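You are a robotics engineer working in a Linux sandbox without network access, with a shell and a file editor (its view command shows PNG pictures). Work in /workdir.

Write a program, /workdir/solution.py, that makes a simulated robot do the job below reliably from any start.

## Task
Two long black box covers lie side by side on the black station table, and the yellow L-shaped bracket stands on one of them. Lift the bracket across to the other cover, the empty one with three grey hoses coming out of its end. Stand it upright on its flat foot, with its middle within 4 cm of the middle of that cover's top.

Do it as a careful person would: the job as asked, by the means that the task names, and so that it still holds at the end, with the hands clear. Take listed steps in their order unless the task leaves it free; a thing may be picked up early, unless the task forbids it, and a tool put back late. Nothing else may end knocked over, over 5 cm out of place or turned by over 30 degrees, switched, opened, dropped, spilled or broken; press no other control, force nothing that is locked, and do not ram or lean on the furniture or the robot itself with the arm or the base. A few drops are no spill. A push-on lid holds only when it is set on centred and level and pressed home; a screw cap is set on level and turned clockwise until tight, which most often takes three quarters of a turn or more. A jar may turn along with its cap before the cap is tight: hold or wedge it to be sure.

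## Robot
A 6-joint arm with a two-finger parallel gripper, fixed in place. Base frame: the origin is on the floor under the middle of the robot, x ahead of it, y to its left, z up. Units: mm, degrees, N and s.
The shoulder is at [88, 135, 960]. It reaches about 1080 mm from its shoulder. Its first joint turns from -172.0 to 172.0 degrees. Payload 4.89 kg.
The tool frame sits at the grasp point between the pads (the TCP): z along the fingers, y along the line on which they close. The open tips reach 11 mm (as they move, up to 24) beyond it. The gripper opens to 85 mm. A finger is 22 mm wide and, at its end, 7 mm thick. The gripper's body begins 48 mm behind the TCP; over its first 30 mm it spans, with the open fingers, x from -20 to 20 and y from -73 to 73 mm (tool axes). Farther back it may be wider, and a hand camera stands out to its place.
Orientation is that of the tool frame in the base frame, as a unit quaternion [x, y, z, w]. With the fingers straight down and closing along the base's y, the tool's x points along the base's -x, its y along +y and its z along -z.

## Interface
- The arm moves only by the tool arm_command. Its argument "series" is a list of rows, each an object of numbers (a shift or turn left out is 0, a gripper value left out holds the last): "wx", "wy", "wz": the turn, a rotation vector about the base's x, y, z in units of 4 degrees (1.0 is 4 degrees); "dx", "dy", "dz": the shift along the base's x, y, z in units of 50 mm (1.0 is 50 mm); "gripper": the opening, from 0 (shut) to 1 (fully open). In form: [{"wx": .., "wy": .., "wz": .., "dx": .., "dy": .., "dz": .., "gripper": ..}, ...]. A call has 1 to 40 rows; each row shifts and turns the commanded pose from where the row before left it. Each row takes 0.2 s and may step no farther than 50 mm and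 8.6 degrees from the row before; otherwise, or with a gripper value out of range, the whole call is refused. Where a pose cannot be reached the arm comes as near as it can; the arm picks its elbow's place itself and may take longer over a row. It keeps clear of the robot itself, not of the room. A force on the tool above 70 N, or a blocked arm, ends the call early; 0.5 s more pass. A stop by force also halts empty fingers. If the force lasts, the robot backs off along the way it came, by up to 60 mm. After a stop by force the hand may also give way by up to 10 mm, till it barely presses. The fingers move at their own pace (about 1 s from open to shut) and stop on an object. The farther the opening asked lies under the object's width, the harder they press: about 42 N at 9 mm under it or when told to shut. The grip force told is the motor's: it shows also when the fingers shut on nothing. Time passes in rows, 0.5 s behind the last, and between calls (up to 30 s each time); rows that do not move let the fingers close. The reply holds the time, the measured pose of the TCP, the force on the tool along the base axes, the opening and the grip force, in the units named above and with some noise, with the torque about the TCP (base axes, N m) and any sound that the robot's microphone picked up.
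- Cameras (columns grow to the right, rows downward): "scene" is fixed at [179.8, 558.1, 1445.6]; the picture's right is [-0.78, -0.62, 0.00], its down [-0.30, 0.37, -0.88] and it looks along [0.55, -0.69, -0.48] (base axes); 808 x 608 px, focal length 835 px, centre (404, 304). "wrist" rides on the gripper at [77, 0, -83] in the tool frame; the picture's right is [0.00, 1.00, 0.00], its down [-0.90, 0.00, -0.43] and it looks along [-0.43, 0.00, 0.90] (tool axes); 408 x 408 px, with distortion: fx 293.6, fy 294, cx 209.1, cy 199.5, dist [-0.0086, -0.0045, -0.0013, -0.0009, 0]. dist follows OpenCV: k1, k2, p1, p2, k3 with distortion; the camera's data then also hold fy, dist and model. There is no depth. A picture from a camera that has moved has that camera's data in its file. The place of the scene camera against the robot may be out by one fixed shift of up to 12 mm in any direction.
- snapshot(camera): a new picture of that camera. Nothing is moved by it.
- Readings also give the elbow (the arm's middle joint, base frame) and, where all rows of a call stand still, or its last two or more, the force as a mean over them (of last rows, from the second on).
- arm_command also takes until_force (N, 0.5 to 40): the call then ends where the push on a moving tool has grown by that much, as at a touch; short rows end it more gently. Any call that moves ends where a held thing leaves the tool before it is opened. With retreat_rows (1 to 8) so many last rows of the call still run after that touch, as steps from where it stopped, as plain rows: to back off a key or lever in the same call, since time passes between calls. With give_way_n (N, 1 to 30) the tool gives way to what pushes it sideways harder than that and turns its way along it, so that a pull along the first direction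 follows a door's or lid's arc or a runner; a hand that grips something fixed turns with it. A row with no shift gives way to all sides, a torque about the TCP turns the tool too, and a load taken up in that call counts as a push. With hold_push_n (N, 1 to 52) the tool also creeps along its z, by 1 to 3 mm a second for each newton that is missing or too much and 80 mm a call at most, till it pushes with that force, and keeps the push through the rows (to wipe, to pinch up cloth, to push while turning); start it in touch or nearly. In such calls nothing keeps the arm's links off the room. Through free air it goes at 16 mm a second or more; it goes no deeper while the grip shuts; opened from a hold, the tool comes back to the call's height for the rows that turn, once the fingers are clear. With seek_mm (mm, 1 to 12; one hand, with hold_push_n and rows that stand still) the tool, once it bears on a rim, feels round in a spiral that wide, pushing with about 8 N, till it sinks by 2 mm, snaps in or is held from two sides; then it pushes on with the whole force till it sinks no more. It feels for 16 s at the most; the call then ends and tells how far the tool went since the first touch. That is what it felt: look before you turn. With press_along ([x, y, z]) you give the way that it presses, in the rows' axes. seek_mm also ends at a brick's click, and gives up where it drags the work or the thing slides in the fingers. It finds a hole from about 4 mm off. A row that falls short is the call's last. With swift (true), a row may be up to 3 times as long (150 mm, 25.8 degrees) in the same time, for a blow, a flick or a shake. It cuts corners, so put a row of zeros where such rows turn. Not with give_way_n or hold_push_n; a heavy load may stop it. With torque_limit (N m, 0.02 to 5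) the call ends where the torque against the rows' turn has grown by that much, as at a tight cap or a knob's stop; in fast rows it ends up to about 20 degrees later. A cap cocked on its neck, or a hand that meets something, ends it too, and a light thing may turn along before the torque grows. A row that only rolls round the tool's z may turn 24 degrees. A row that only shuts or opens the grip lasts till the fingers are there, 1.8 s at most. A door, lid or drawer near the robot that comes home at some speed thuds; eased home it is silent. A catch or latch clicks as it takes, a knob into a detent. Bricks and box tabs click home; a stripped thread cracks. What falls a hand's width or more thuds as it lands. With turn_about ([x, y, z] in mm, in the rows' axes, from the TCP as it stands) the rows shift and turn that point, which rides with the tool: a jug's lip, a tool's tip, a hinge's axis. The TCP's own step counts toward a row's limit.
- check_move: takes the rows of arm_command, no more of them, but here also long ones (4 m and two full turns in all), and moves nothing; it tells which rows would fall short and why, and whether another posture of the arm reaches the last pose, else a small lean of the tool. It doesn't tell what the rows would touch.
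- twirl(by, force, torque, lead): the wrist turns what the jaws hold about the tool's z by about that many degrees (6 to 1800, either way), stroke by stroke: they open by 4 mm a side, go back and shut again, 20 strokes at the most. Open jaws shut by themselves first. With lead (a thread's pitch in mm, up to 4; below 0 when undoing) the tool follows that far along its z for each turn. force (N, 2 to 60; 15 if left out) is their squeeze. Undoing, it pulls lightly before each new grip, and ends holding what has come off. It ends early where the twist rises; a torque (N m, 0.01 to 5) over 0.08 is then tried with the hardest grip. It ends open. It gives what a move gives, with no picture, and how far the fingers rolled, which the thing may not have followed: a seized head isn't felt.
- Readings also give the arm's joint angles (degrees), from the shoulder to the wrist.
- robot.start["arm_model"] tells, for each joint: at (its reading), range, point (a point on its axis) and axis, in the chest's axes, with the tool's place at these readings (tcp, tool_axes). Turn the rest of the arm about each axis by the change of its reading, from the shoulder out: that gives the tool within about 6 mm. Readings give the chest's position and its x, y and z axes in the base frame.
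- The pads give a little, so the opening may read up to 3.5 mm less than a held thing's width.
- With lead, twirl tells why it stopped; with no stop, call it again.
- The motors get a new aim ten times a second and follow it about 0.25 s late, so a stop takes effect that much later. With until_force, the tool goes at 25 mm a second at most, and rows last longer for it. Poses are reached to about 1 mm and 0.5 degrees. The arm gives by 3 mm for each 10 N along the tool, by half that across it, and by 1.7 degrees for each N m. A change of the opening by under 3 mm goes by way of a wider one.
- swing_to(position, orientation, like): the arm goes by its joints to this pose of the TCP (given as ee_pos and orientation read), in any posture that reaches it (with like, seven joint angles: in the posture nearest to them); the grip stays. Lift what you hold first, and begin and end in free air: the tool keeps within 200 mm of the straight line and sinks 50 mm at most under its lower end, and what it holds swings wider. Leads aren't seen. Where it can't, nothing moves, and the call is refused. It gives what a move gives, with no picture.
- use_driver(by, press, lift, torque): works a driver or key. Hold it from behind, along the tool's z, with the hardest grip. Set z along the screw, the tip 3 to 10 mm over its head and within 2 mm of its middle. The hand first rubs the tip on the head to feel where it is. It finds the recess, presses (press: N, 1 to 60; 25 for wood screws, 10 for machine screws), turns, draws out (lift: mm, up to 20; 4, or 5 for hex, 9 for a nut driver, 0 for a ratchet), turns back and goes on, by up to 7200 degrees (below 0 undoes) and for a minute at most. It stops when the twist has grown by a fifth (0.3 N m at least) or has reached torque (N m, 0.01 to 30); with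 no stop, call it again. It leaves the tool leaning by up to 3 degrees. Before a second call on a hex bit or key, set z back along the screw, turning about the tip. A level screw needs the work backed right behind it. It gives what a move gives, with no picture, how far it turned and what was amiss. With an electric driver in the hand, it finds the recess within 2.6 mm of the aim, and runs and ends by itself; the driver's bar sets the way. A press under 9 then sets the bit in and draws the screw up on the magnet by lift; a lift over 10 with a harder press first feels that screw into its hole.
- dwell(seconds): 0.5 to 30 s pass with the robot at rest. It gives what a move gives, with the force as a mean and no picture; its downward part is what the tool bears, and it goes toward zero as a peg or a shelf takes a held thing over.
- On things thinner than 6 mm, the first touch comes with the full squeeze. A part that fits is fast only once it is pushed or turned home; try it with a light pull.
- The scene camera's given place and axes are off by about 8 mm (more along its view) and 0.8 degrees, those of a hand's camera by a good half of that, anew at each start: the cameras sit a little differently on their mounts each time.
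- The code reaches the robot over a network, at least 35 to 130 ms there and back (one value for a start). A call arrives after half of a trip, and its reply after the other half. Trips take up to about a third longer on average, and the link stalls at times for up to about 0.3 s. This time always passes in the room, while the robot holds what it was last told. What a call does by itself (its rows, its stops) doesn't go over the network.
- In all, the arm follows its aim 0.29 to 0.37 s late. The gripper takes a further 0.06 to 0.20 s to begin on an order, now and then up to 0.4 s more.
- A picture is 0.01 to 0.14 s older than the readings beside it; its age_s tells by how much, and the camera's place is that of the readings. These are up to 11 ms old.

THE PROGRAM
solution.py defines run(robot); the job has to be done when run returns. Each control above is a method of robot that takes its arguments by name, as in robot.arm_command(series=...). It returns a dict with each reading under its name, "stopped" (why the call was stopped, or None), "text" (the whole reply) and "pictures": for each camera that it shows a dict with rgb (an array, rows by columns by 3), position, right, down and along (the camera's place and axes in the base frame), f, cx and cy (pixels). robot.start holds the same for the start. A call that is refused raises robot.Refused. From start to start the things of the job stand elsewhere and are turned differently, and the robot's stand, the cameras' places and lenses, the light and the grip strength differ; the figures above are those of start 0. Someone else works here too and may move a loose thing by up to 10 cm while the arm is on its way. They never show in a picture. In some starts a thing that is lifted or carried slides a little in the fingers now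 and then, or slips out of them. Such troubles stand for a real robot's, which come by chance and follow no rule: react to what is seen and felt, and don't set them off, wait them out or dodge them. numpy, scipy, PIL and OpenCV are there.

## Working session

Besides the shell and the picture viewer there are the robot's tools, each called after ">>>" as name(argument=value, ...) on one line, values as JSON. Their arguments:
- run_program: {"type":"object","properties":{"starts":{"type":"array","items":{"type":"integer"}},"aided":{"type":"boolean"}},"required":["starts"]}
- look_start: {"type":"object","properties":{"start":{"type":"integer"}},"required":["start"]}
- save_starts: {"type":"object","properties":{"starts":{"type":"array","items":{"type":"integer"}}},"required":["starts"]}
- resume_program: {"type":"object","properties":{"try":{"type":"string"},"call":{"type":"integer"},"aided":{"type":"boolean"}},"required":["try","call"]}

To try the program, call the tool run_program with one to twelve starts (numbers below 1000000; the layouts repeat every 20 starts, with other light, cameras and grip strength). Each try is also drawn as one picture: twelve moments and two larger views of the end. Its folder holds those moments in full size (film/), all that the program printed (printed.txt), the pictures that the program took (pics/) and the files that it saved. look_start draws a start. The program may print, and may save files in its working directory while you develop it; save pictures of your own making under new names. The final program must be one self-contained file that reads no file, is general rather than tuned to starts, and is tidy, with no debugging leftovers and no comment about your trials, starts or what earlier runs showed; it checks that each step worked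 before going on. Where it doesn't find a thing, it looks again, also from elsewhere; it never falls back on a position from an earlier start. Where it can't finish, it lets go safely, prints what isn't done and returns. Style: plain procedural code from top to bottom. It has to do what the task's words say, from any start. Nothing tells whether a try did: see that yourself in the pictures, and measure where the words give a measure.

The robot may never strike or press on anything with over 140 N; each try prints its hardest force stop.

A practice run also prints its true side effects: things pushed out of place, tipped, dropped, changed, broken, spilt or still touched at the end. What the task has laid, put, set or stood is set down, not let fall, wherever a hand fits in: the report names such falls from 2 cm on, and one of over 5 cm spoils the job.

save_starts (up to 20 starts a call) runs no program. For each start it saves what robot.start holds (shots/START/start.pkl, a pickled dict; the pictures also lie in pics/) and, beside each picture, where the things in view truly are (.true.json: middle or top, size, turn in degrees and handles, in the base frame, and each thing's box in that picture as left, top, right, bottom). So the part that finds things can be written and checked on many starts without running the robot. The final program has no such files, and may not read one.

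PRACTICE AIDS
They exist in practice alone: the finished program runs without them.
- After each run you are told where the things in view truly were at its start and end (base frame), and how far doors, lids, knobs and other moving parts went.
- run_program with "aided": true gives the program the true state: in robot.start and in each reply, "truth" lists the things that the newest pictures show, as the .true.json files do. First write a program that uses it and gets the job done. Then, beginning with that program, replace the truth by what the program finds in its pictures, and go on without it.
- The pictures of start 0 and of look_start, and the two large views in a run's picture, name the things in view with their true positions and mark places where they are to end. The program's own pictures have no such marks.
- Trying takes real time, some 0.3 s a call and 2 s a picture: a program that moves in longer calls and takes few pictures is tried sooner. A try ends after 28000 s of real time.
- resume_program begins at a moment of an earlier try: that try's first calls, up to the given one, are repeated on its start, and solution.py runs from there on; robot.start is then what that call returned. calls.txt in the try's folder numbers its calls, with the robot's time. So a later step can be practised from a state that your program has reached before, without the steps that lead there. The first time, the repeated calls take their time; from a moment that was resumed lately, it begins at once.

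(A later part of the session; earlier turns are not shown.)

View /workdir/m_scene0.png

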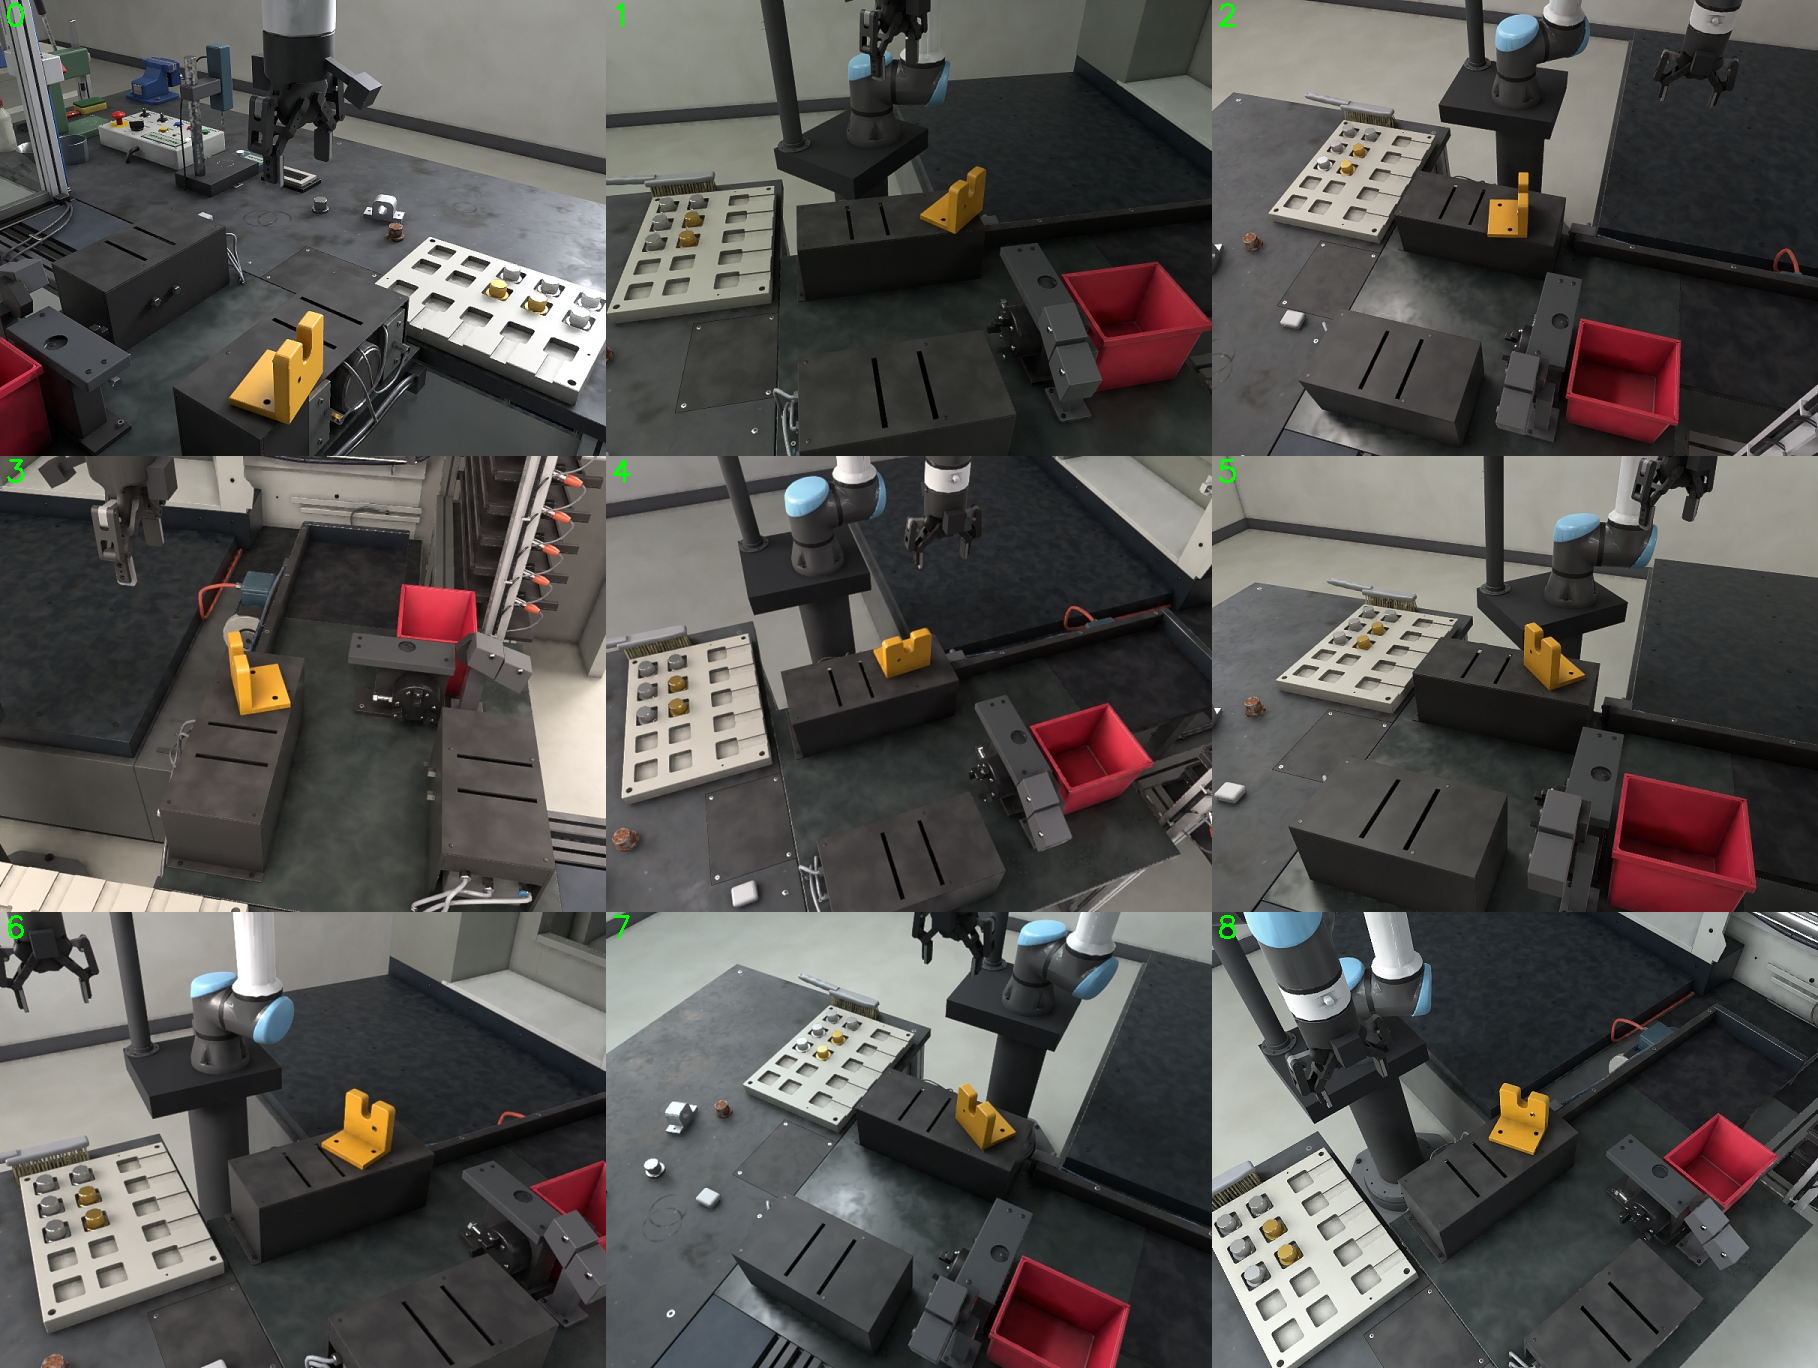

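View /workdir/m_scene1.png

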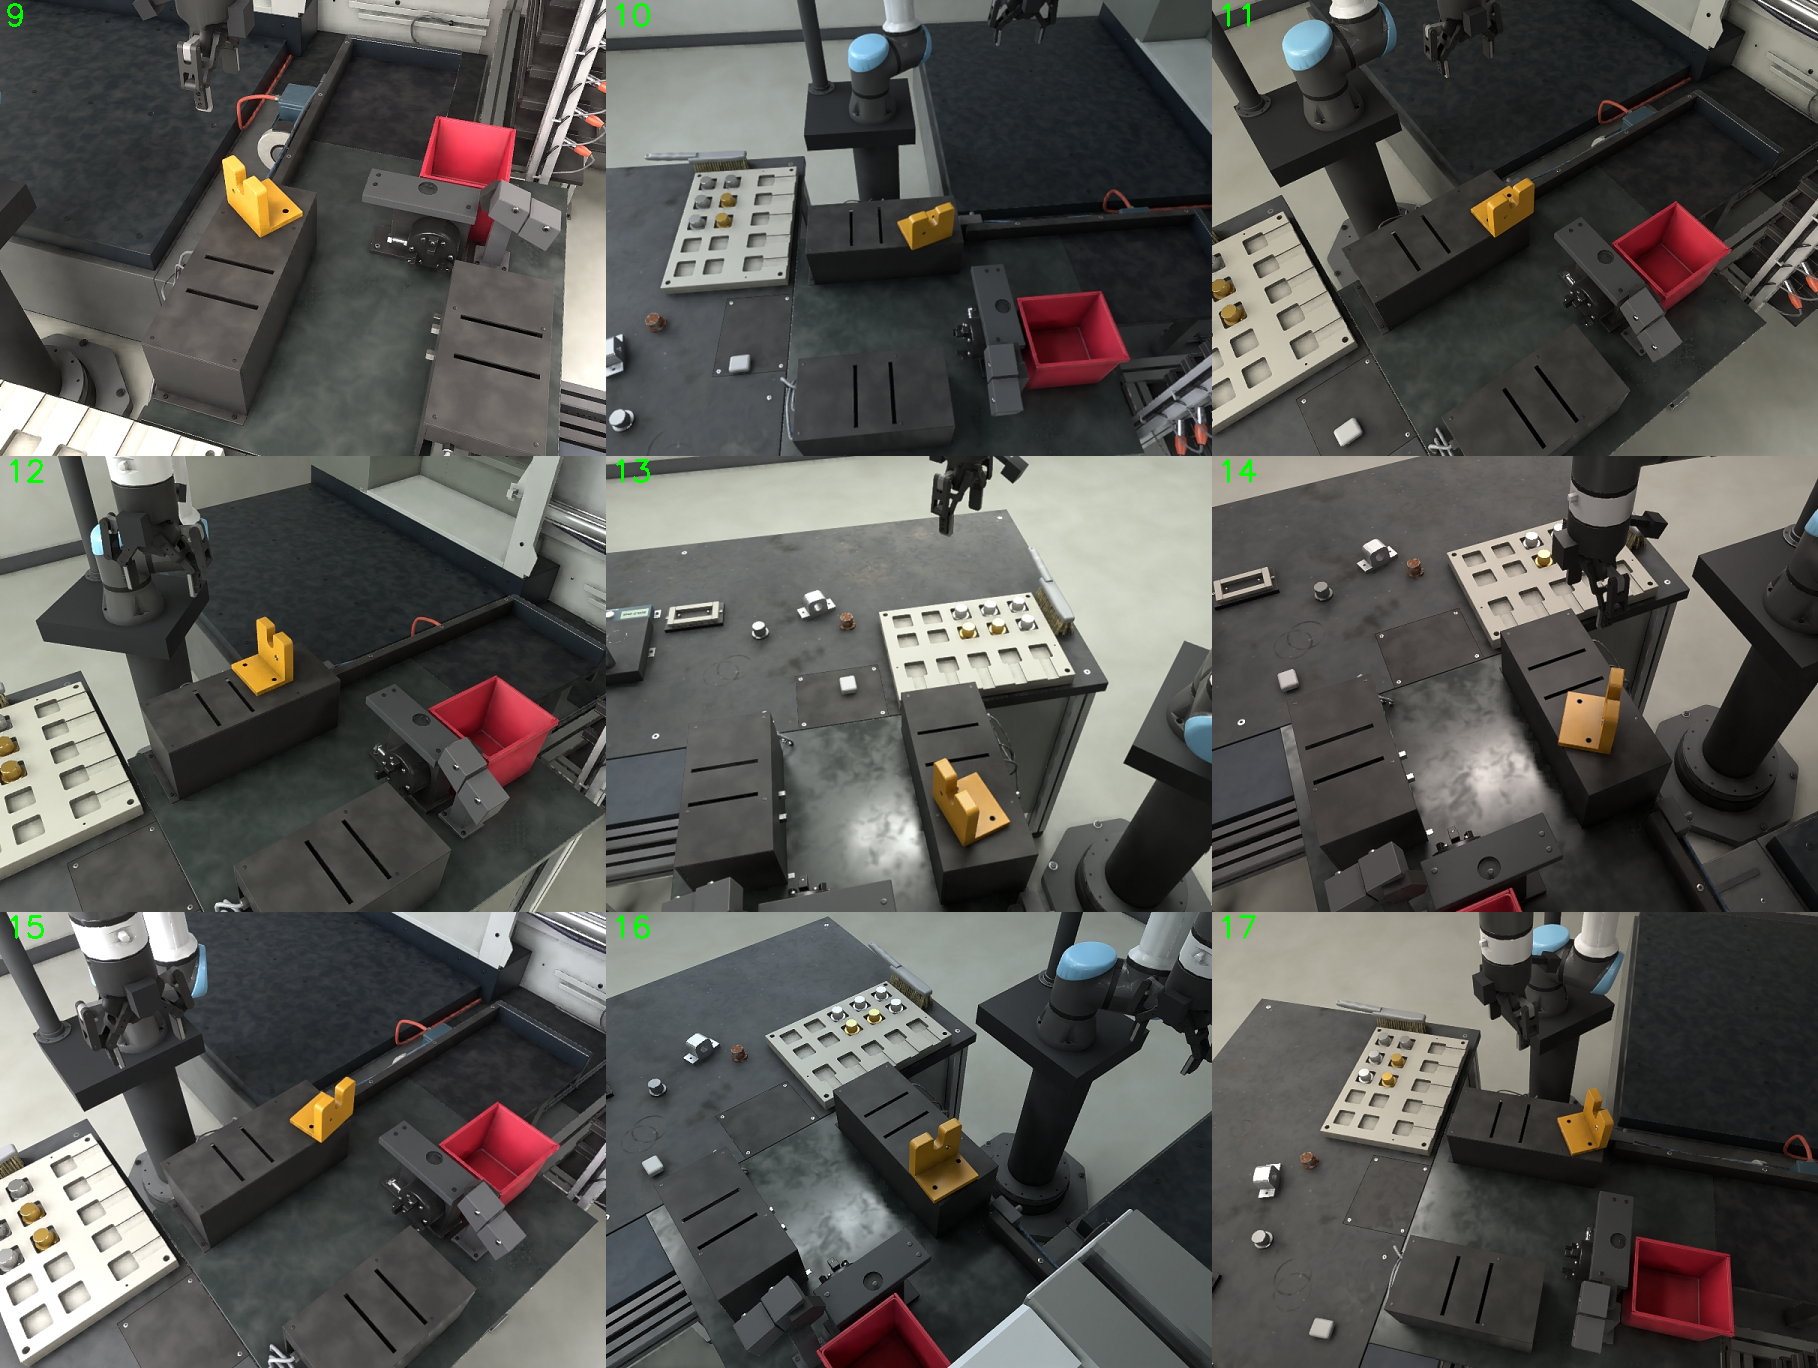

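View /workdir/m_wrist.png

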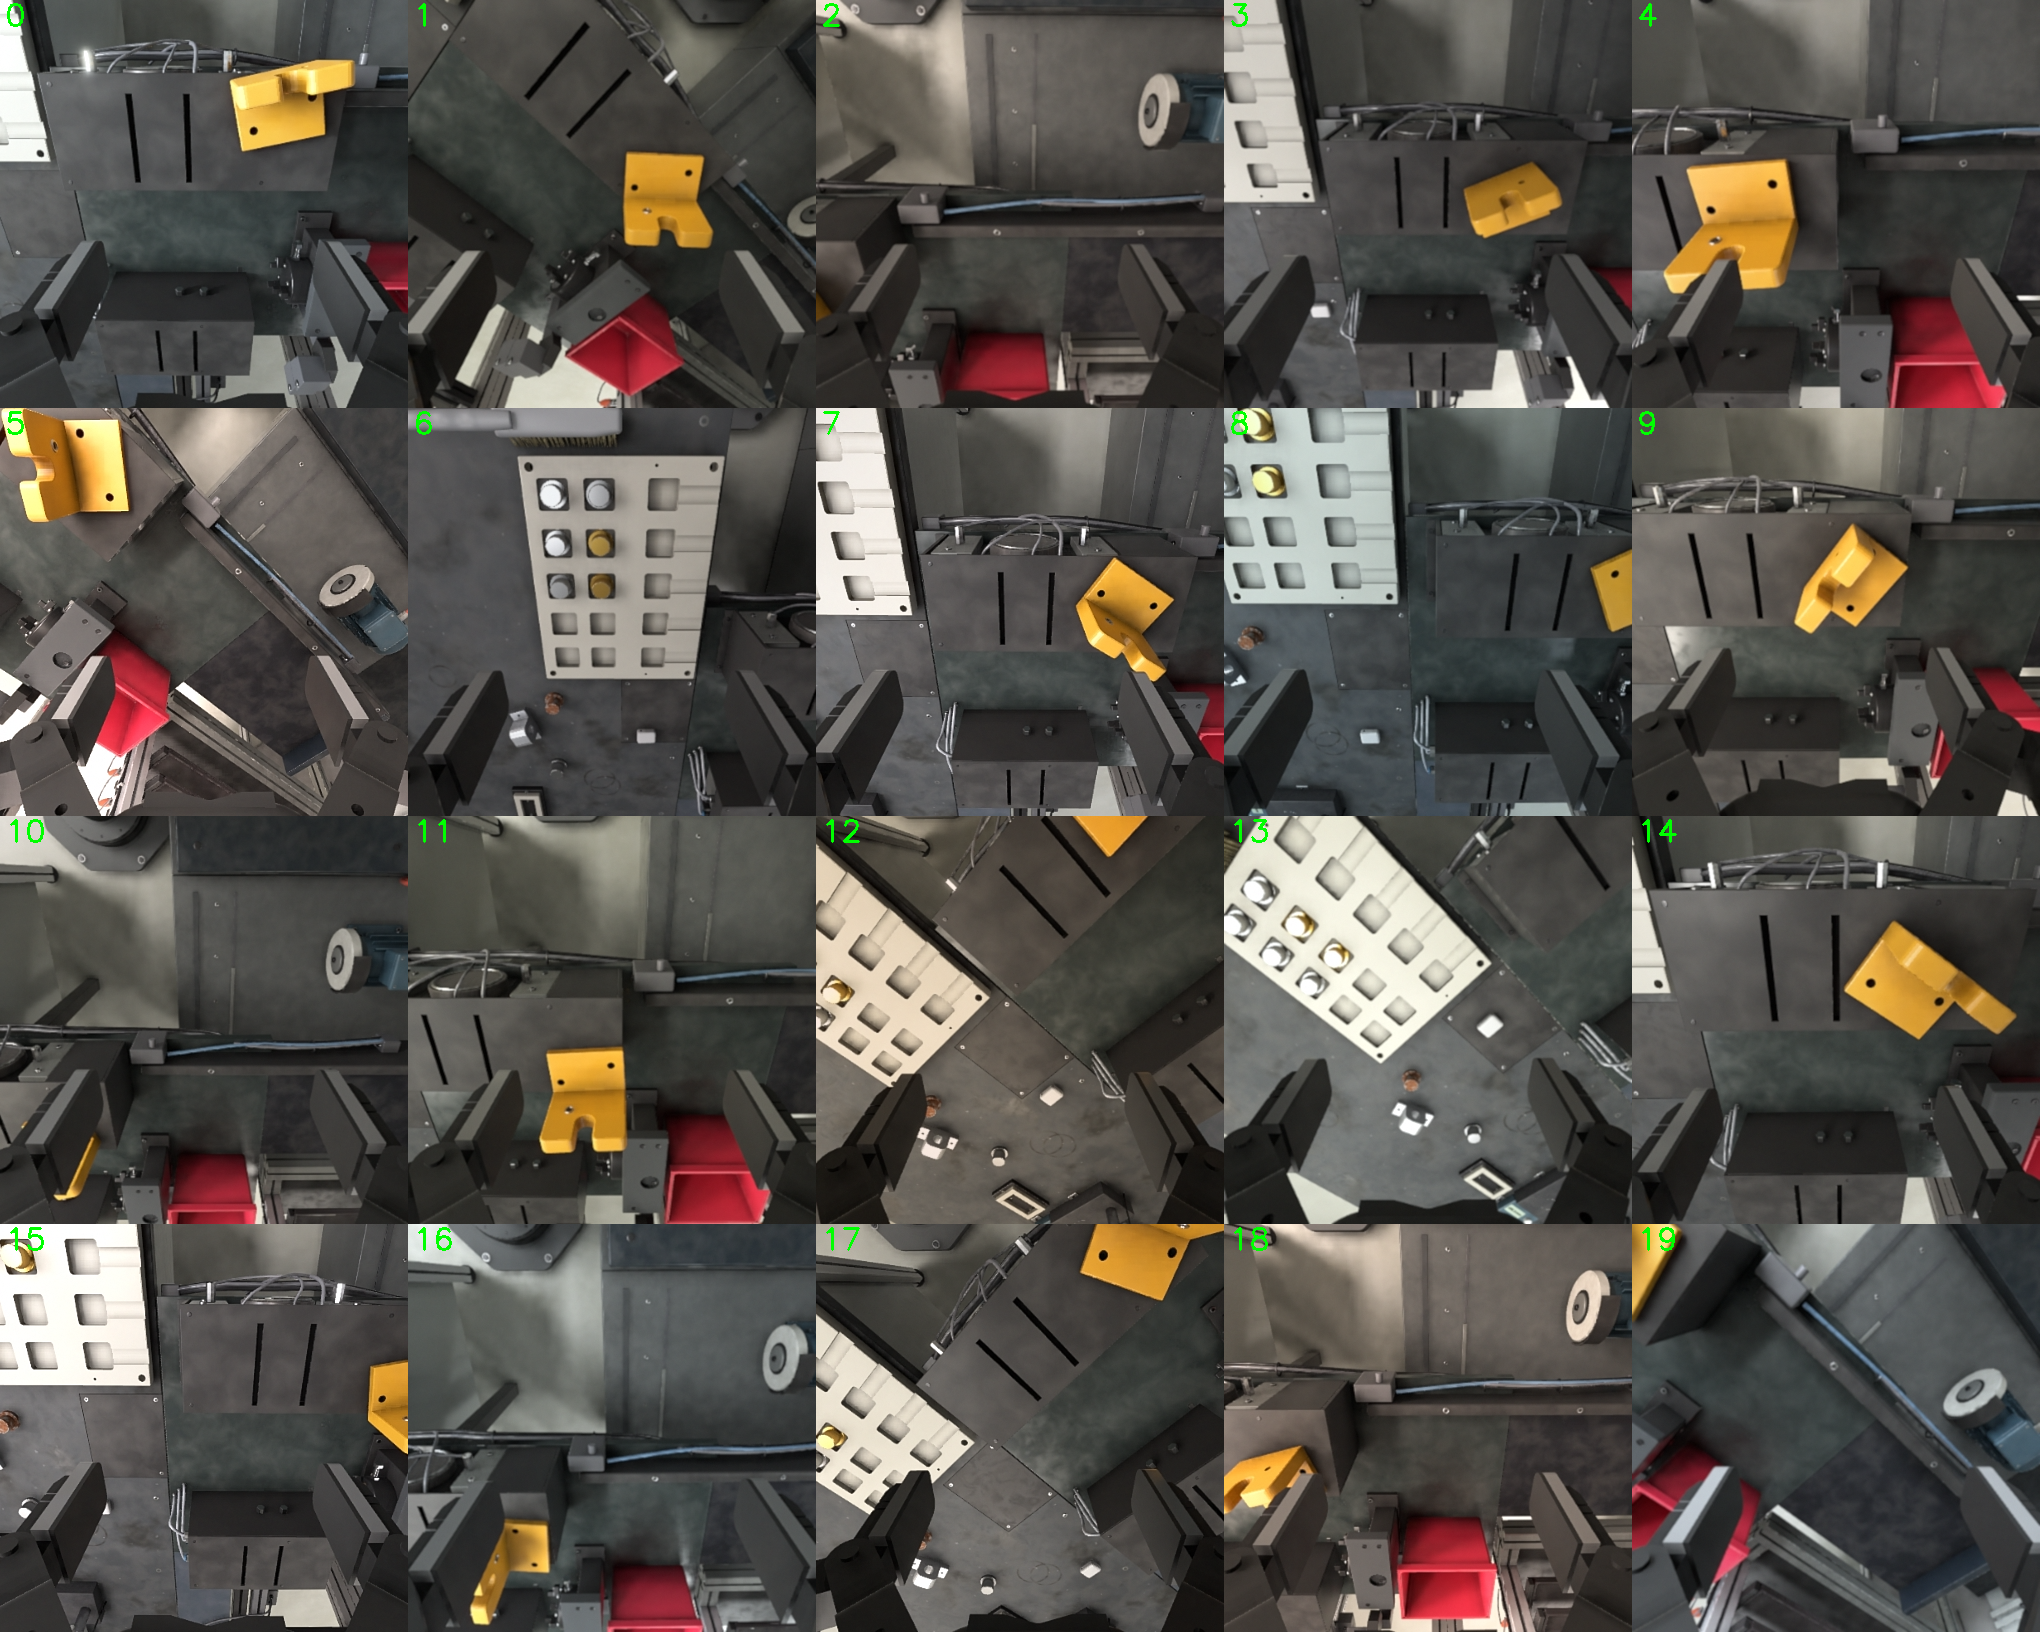

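```bash
cd /workdir; cat > common.py <<'E'
import pickle,json,cv2,numpy as np
def load(i):
    s=pickle.load(open(f'shots/{i}/start.pkl','rb'))
    t={x['name']:x for x in json.load(open(f'shots/{i}/pics/000_scene.true.json'))['things']}
    return s,t
E
python3 -c "
from common import *
ims=[]
for i,cam in [(0,'scene'),(6,'scene'),(8,'scene'),(16,'scene'),(2,'scene'),(14,'scene'),(4,'wrist'),(11,'wrist'),(5,'wrist'),(0,'wrist'),(1,'wrist'),(9,'scene')]:
    s,t=load(i)
    b=[x for x in json.load(open(f'shots/{i}/pics/000_{cam}.true.json'))['things'] if 'yellow' in x['name']][0]['box']
    cx,cy=(b[0]+b[2])//2,(b[1]+b[3])//2
    im=cv2.copyMakeBorder(s['pictures'][cam]['rgb'][:,:,::-1].copy(),90,90,90,90,0)
    ims.append(cv2.resize(im[cy+10:cy+170,cx+10:cx+170],(480,480),interpolation=cv2.INTER_CUBIC))
cv2.imwrite('z.png',np.vstack([np.hstack(ims[j:j+4]) for j in (0,4,8)]))
from scipy.spatial.transform import Rotation as R
for i in range(20):
    s,t=load(i); p=s['pictures']['wrist']; Rt=R.from_quat(s['orientation']).as_matrix()
    print(i,(Rt.T@(p['position']-s['ee_pos'])).round(0),(Rt.T@p['along']).round(2),p['f'],p['rgb'].shape,p.get('dist'),p.get('model'),s['pictures']['scene'].get('dist'),s['pictures']['scene']['rgb'].shape,s['joint angles'])
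"
```

```text
0 [ 77.   1. -84.] [-0.43  0.    0.9 ] 293.6 (408, 408, 3) [-0.0086 -0.0045 -0.0013 -0.0009  0.    ] radial None (608, 808, 3) [-11.5, 3.1, 0.0, 85.4, 88.6, 90.0, -11.5]
1 [ 76.   1. -84.] [-0.43 -0.    0.9 ] 293.6 (408, 408, 3) [-0.0086 -0.0045 -0.0013 -0.0009  0.    ] radial None (608, 808, 3) [-61.6, 1.3, 0.0, 83.3, 84.5, 90.0, -61.6]
2 [ 77.   2. -84.] [-0.43  0.    0.9 ] 293.6 (408, 408, 3) [-0.0086 -0.0045 -0.0013 -0.0009  0.    ] radial None (608, 808, 3) [37.8, 7.4, 0.0, 89.7, 97.0, 90.0, 37.8]
3 [ 78.   0. -84.] [-0.43 -0.    0.9 ] 293.6 (408, 408, 3) [-0.0086 -0.0045 -0.0013 -0.0009  0.    ] radial None (608, 808, 3) [-12.1, -1.5, 0.0, 85.2, 83.7, 90.0, -12.1]
4 [ 76.  -1. -84.] [-0.43 -0.    0.9 ] 293.6 (408, 408, 3) [-0.0086 -0.0045 -0.0013 -0.0009  0.    ] radial None (608, 808, 3) [7.0, -0.2, 0.0, 98.8, 98.6, 90.0, 7.0]
5 [ 78.   0. -84.] [-0.43  0.    0.9 ] 293.6 (408, 408, 3) [-0.0086 -0.0045 -0.0013 -0.0009  0.    ] radial None (608, 808, 3) [-34.7, -0.6, 0.0, 83.8, 83.3, 90.0, -34.7]
6 [ 78.  -0. -84.] [-0.43 -0.    0.9 ] 293.6 (408, 408, 3) [-0.0086 -0.0045 -0.0013 -0.0009  0.    ] radial None (608, 808, 3) [-61.6, 2.3, 0.0, 84.9, 87.2, 90.0, -61.6]
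7 [ 76.   0. -84.] [-0.43 -0.    0.9 ] 293.6 (408, 408, 3) [-0.0086 -0.0045 -0.0013 -0.0009  0.    ] radial None (608, 808, 3) [-20.2, -1.2, 0.0, 88.1, 86.9, 90.0, -20.2]
8 [ 78.   0. -84.] [-0.43  0.    0.9 ] 293.6 (408, 408, 3) [-0.0086 -0.0045 -0.0013 -0.0009  0.    ] radial None (608, 808, 3) [-35.7, -0.9, 0.0, 87.5, 86.7, 90.0, -35.7]
9 [ 74.  -1. -80.] [-0.43  0.    0.9 ] 293.6 (408, 408, 3) [-0.0086 -0.0045 -0.0013 -0.0009  0.    ] radial None (608, 808, 3) [-3.6, 7.3, 0.0, 84.5, 91.8, 90.0, -3.6]
10 [ 76.   1. -84.] [-0.43  0.    0.9 ] 293.6 (408, 408, 3) [-0.0086 -0.0045 -0.0013 -0.0009  0.    ] radial None (608, 808, 3) [34.6, -10.8, 0.0, 97.1, 86.2, 90.0, 34.6]
11 [ 78.  -0. -84.] [-0.43 -0.    0.9 ] 293.6 (408, 408, 3) [-0.0086 -0.0045 -0.0013 -0.0009  0.    ] radial None (608, 808, 3) [6.6, -7.6, 0.0, 99.4, 91.8, 90.0, 6.6]
12 [ 77.  -1. -84.] [-0.43 -0.    0.9 ] 293.6 (408, 408, 3) [-0.0086 -0.0045 -0.0013 -0.0009  0.    ] radial None (608, 808, 3) [23.8, 5.7, 0.0, 80.6, 86.3, 90.0, 23.8]
13 [ 77.   1. -84.] [-0.43  0.    0.9 ] 293.6 (408, 408, 3) [-0.0086 -0.0045 -0.0013 -0.0009  0.    ] radial None (608, 808, 3) [4.2, 0.6, 0.0, 84.4, 84.9, 90.0, 4.2]
14 [ 78.  -1. -84.] [-0.43  0.    0.9 ] 293.6 (408, 408, 3) [-0.0086 -0.0045 -0.0013 -0.0009  0.    ] radial None (608, 808, 3) [-9.2, 5.3, 0.0, 92.4, 97.7, 90.0, -9.2]
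15 [ 79.   1. -82.] [-0.43 -0.    0.9 ] 293.6 (408, 408, 3) [-0.0086 -0.0045 -0.0013 -0.0009  0.    ] radial None (608, 808, 3) [-28.4, 4.0, 0.0, 80.3, 84.3, 90.0, -28.4]
16 [ 77.   1. -83.] [-0.43 -0.    0.9 ] 293.6 (408, 408, 3) [-0.0086 -0.0045 -0.0013 -0.0009  0.    ] radial None (608, 808, 3) [32.7, -10.4, 0.0, 100.3, 89.9, 90.0, 32.7]
17 [ 77.  -1. -84.] [-0.43 -0.    0.9 ] 293.6 (408, 408, 3) [-0.0086 -0.0045 -0.0013 -0.0009  0.    ] radial None (608, 808, 3) [31.1, 1.1, 0.0, 85.9, 87.0, 90.0, 31.1]
18 [ 76.   1. -84.] [-0.43  0.    0.9 ] 293.6 (408, 408, 3) [-0.0086 -0.0045 -0.0013 -0.0009  0.    ] radial None (608, 808, 3) [24.3, 0.3, 0.0, 88.3, 88.7, 90.0, 24.3]
19 [ 78.  -1. -84.] [-0.43 -0.    0.9 ] 293.6 (408, 408, 3) [-0.0086 -0.0045 -0.0013 -0.0009  0.    ] radial None (608, 808, 3) [-25.8, 3.8, 0.0, 91.4, 95.2, 90.0, -25.9]
```

View /workdir/z.png

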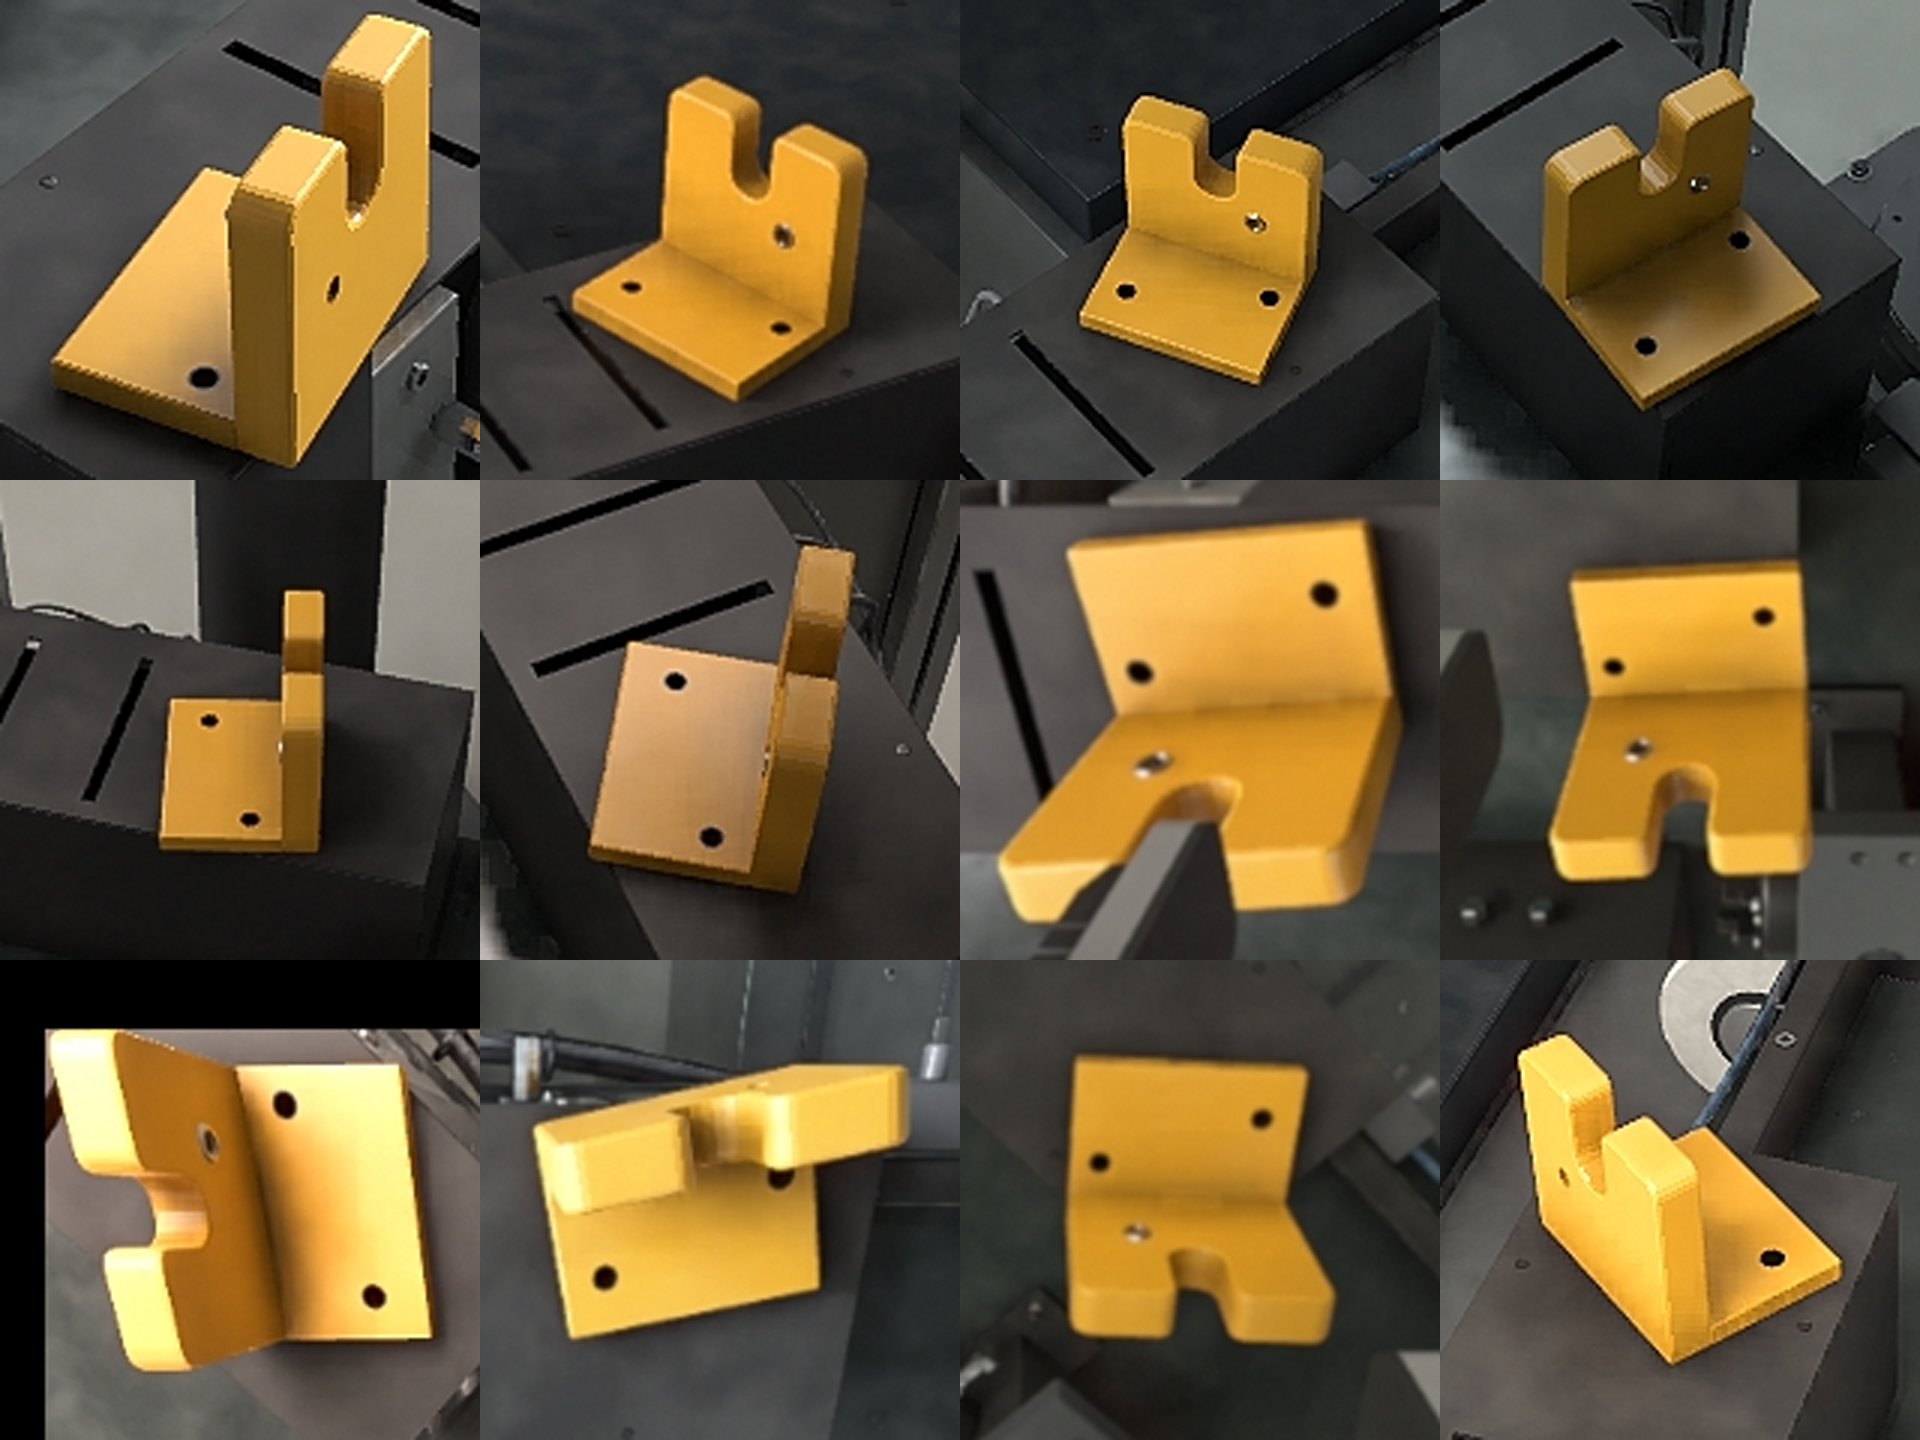

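```bash
cd /workdir; cat > vis0.py <<'E'
from common import *
def project(p,P):
    d=np.asarray(P,float)-p['position']; z=np.maximum(d@p['along'],1.0)
    x,y=d@p['right']/z,d@p['down']/z
    if p.get('dist') is not None:
        k1,k2,p1,p2,k3=p['dist']; r=np.minimum(x*x+y*y,2.0); g=1+r*(k1+r*(k2+r*k3))
        x,y=x*g+2*p1*x*y+p2*(r+2*x*x),y*g+p1*(r+2*y*y)+2*p2*x*y
    return np.stack([p['cx']+p['f']*x,p['cy']+p.get('fy',p['f'])*y],-1)
def yellow(rgb):
    a=cv2.GaussianBlur(rgb.astype(np.float32),(0,0),0.7)
    m=a.mean(2); ok=(m>30)&(a.max(2)<245)
    a=a/np.median(a[ok]/m[ok,None],axis=0)
    r,g,b=a[...,0],a[...,1],a[...,2]
    return ((r-b>0.25*r+8)&(g-b>0.38*(r-b))&(g<1.15*r)).astype(np.uint8)
if __name__=='__main__':
    ims=[];ms=[]
    for i in range(20):
        s,t=load(i); c=t['right black cover']; a=np.radians(c['yaw'])
        u,v=np.meshgrid(np.arange(-480,120,1.5),np.arange(300,-240,-1.5))
        P=np.stack([c['top'][0]+u*np.cos(a)-v*np.sin(a),c['top'][1]+u*np.sin(a)+v*np.cos(a),u*0+880],-1)
        p=s['pictures']['scene']; q=project(p,P).astype(np.float32)
        im=cv2.remap(p['rgb'][:,:,::-1].copy(),q[...,0],q[...,1],cv2.INTER_LINEAR)
        im=(255*(im/255.)**0.6).astype(np.uint8)
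        cv2.rectangle(im,(280,120),(360,280),(0,255,0),1); cv2.circle(im,(320,200),2,(0,255,0))
        cv2.putText(im,str(i),(5,25),0,1,(0,255,0),2)
        ims.append(im)
        for cam in ('scene','wrist'):
            rgb=s['pictures'][cam]['rgb']; m=yellow(rgb); o=rgb[:,:,::-1].copy()
            cv2.drawContours(o,cv2.findContours(m,cv2.RETR_LIST,1)[0],-1,(255,0,255),1)
            if cam=='scene':
                b=t['yellow bracket']['box'];cx,cy=(b[0]+b[2])//2,(b[1]+b[3])//2
                o=o[cy-90:cy+90,cx-90:cx+90]
            ms.append(cv2.resize(o,(250,250),interpolation=cv2.INTER_AREA))
    cv2.imwrite('z.png',np.vstack([np.hstack(ims[j:j+5]) for j in range(0,20,5)]))
    cv2.imwrite('z2.png',np.vstack([np.hstack(ms[j:j+8]) for j in range(0,40,8)]))
E
python3 vis0.py
```

```text
(no output)
```

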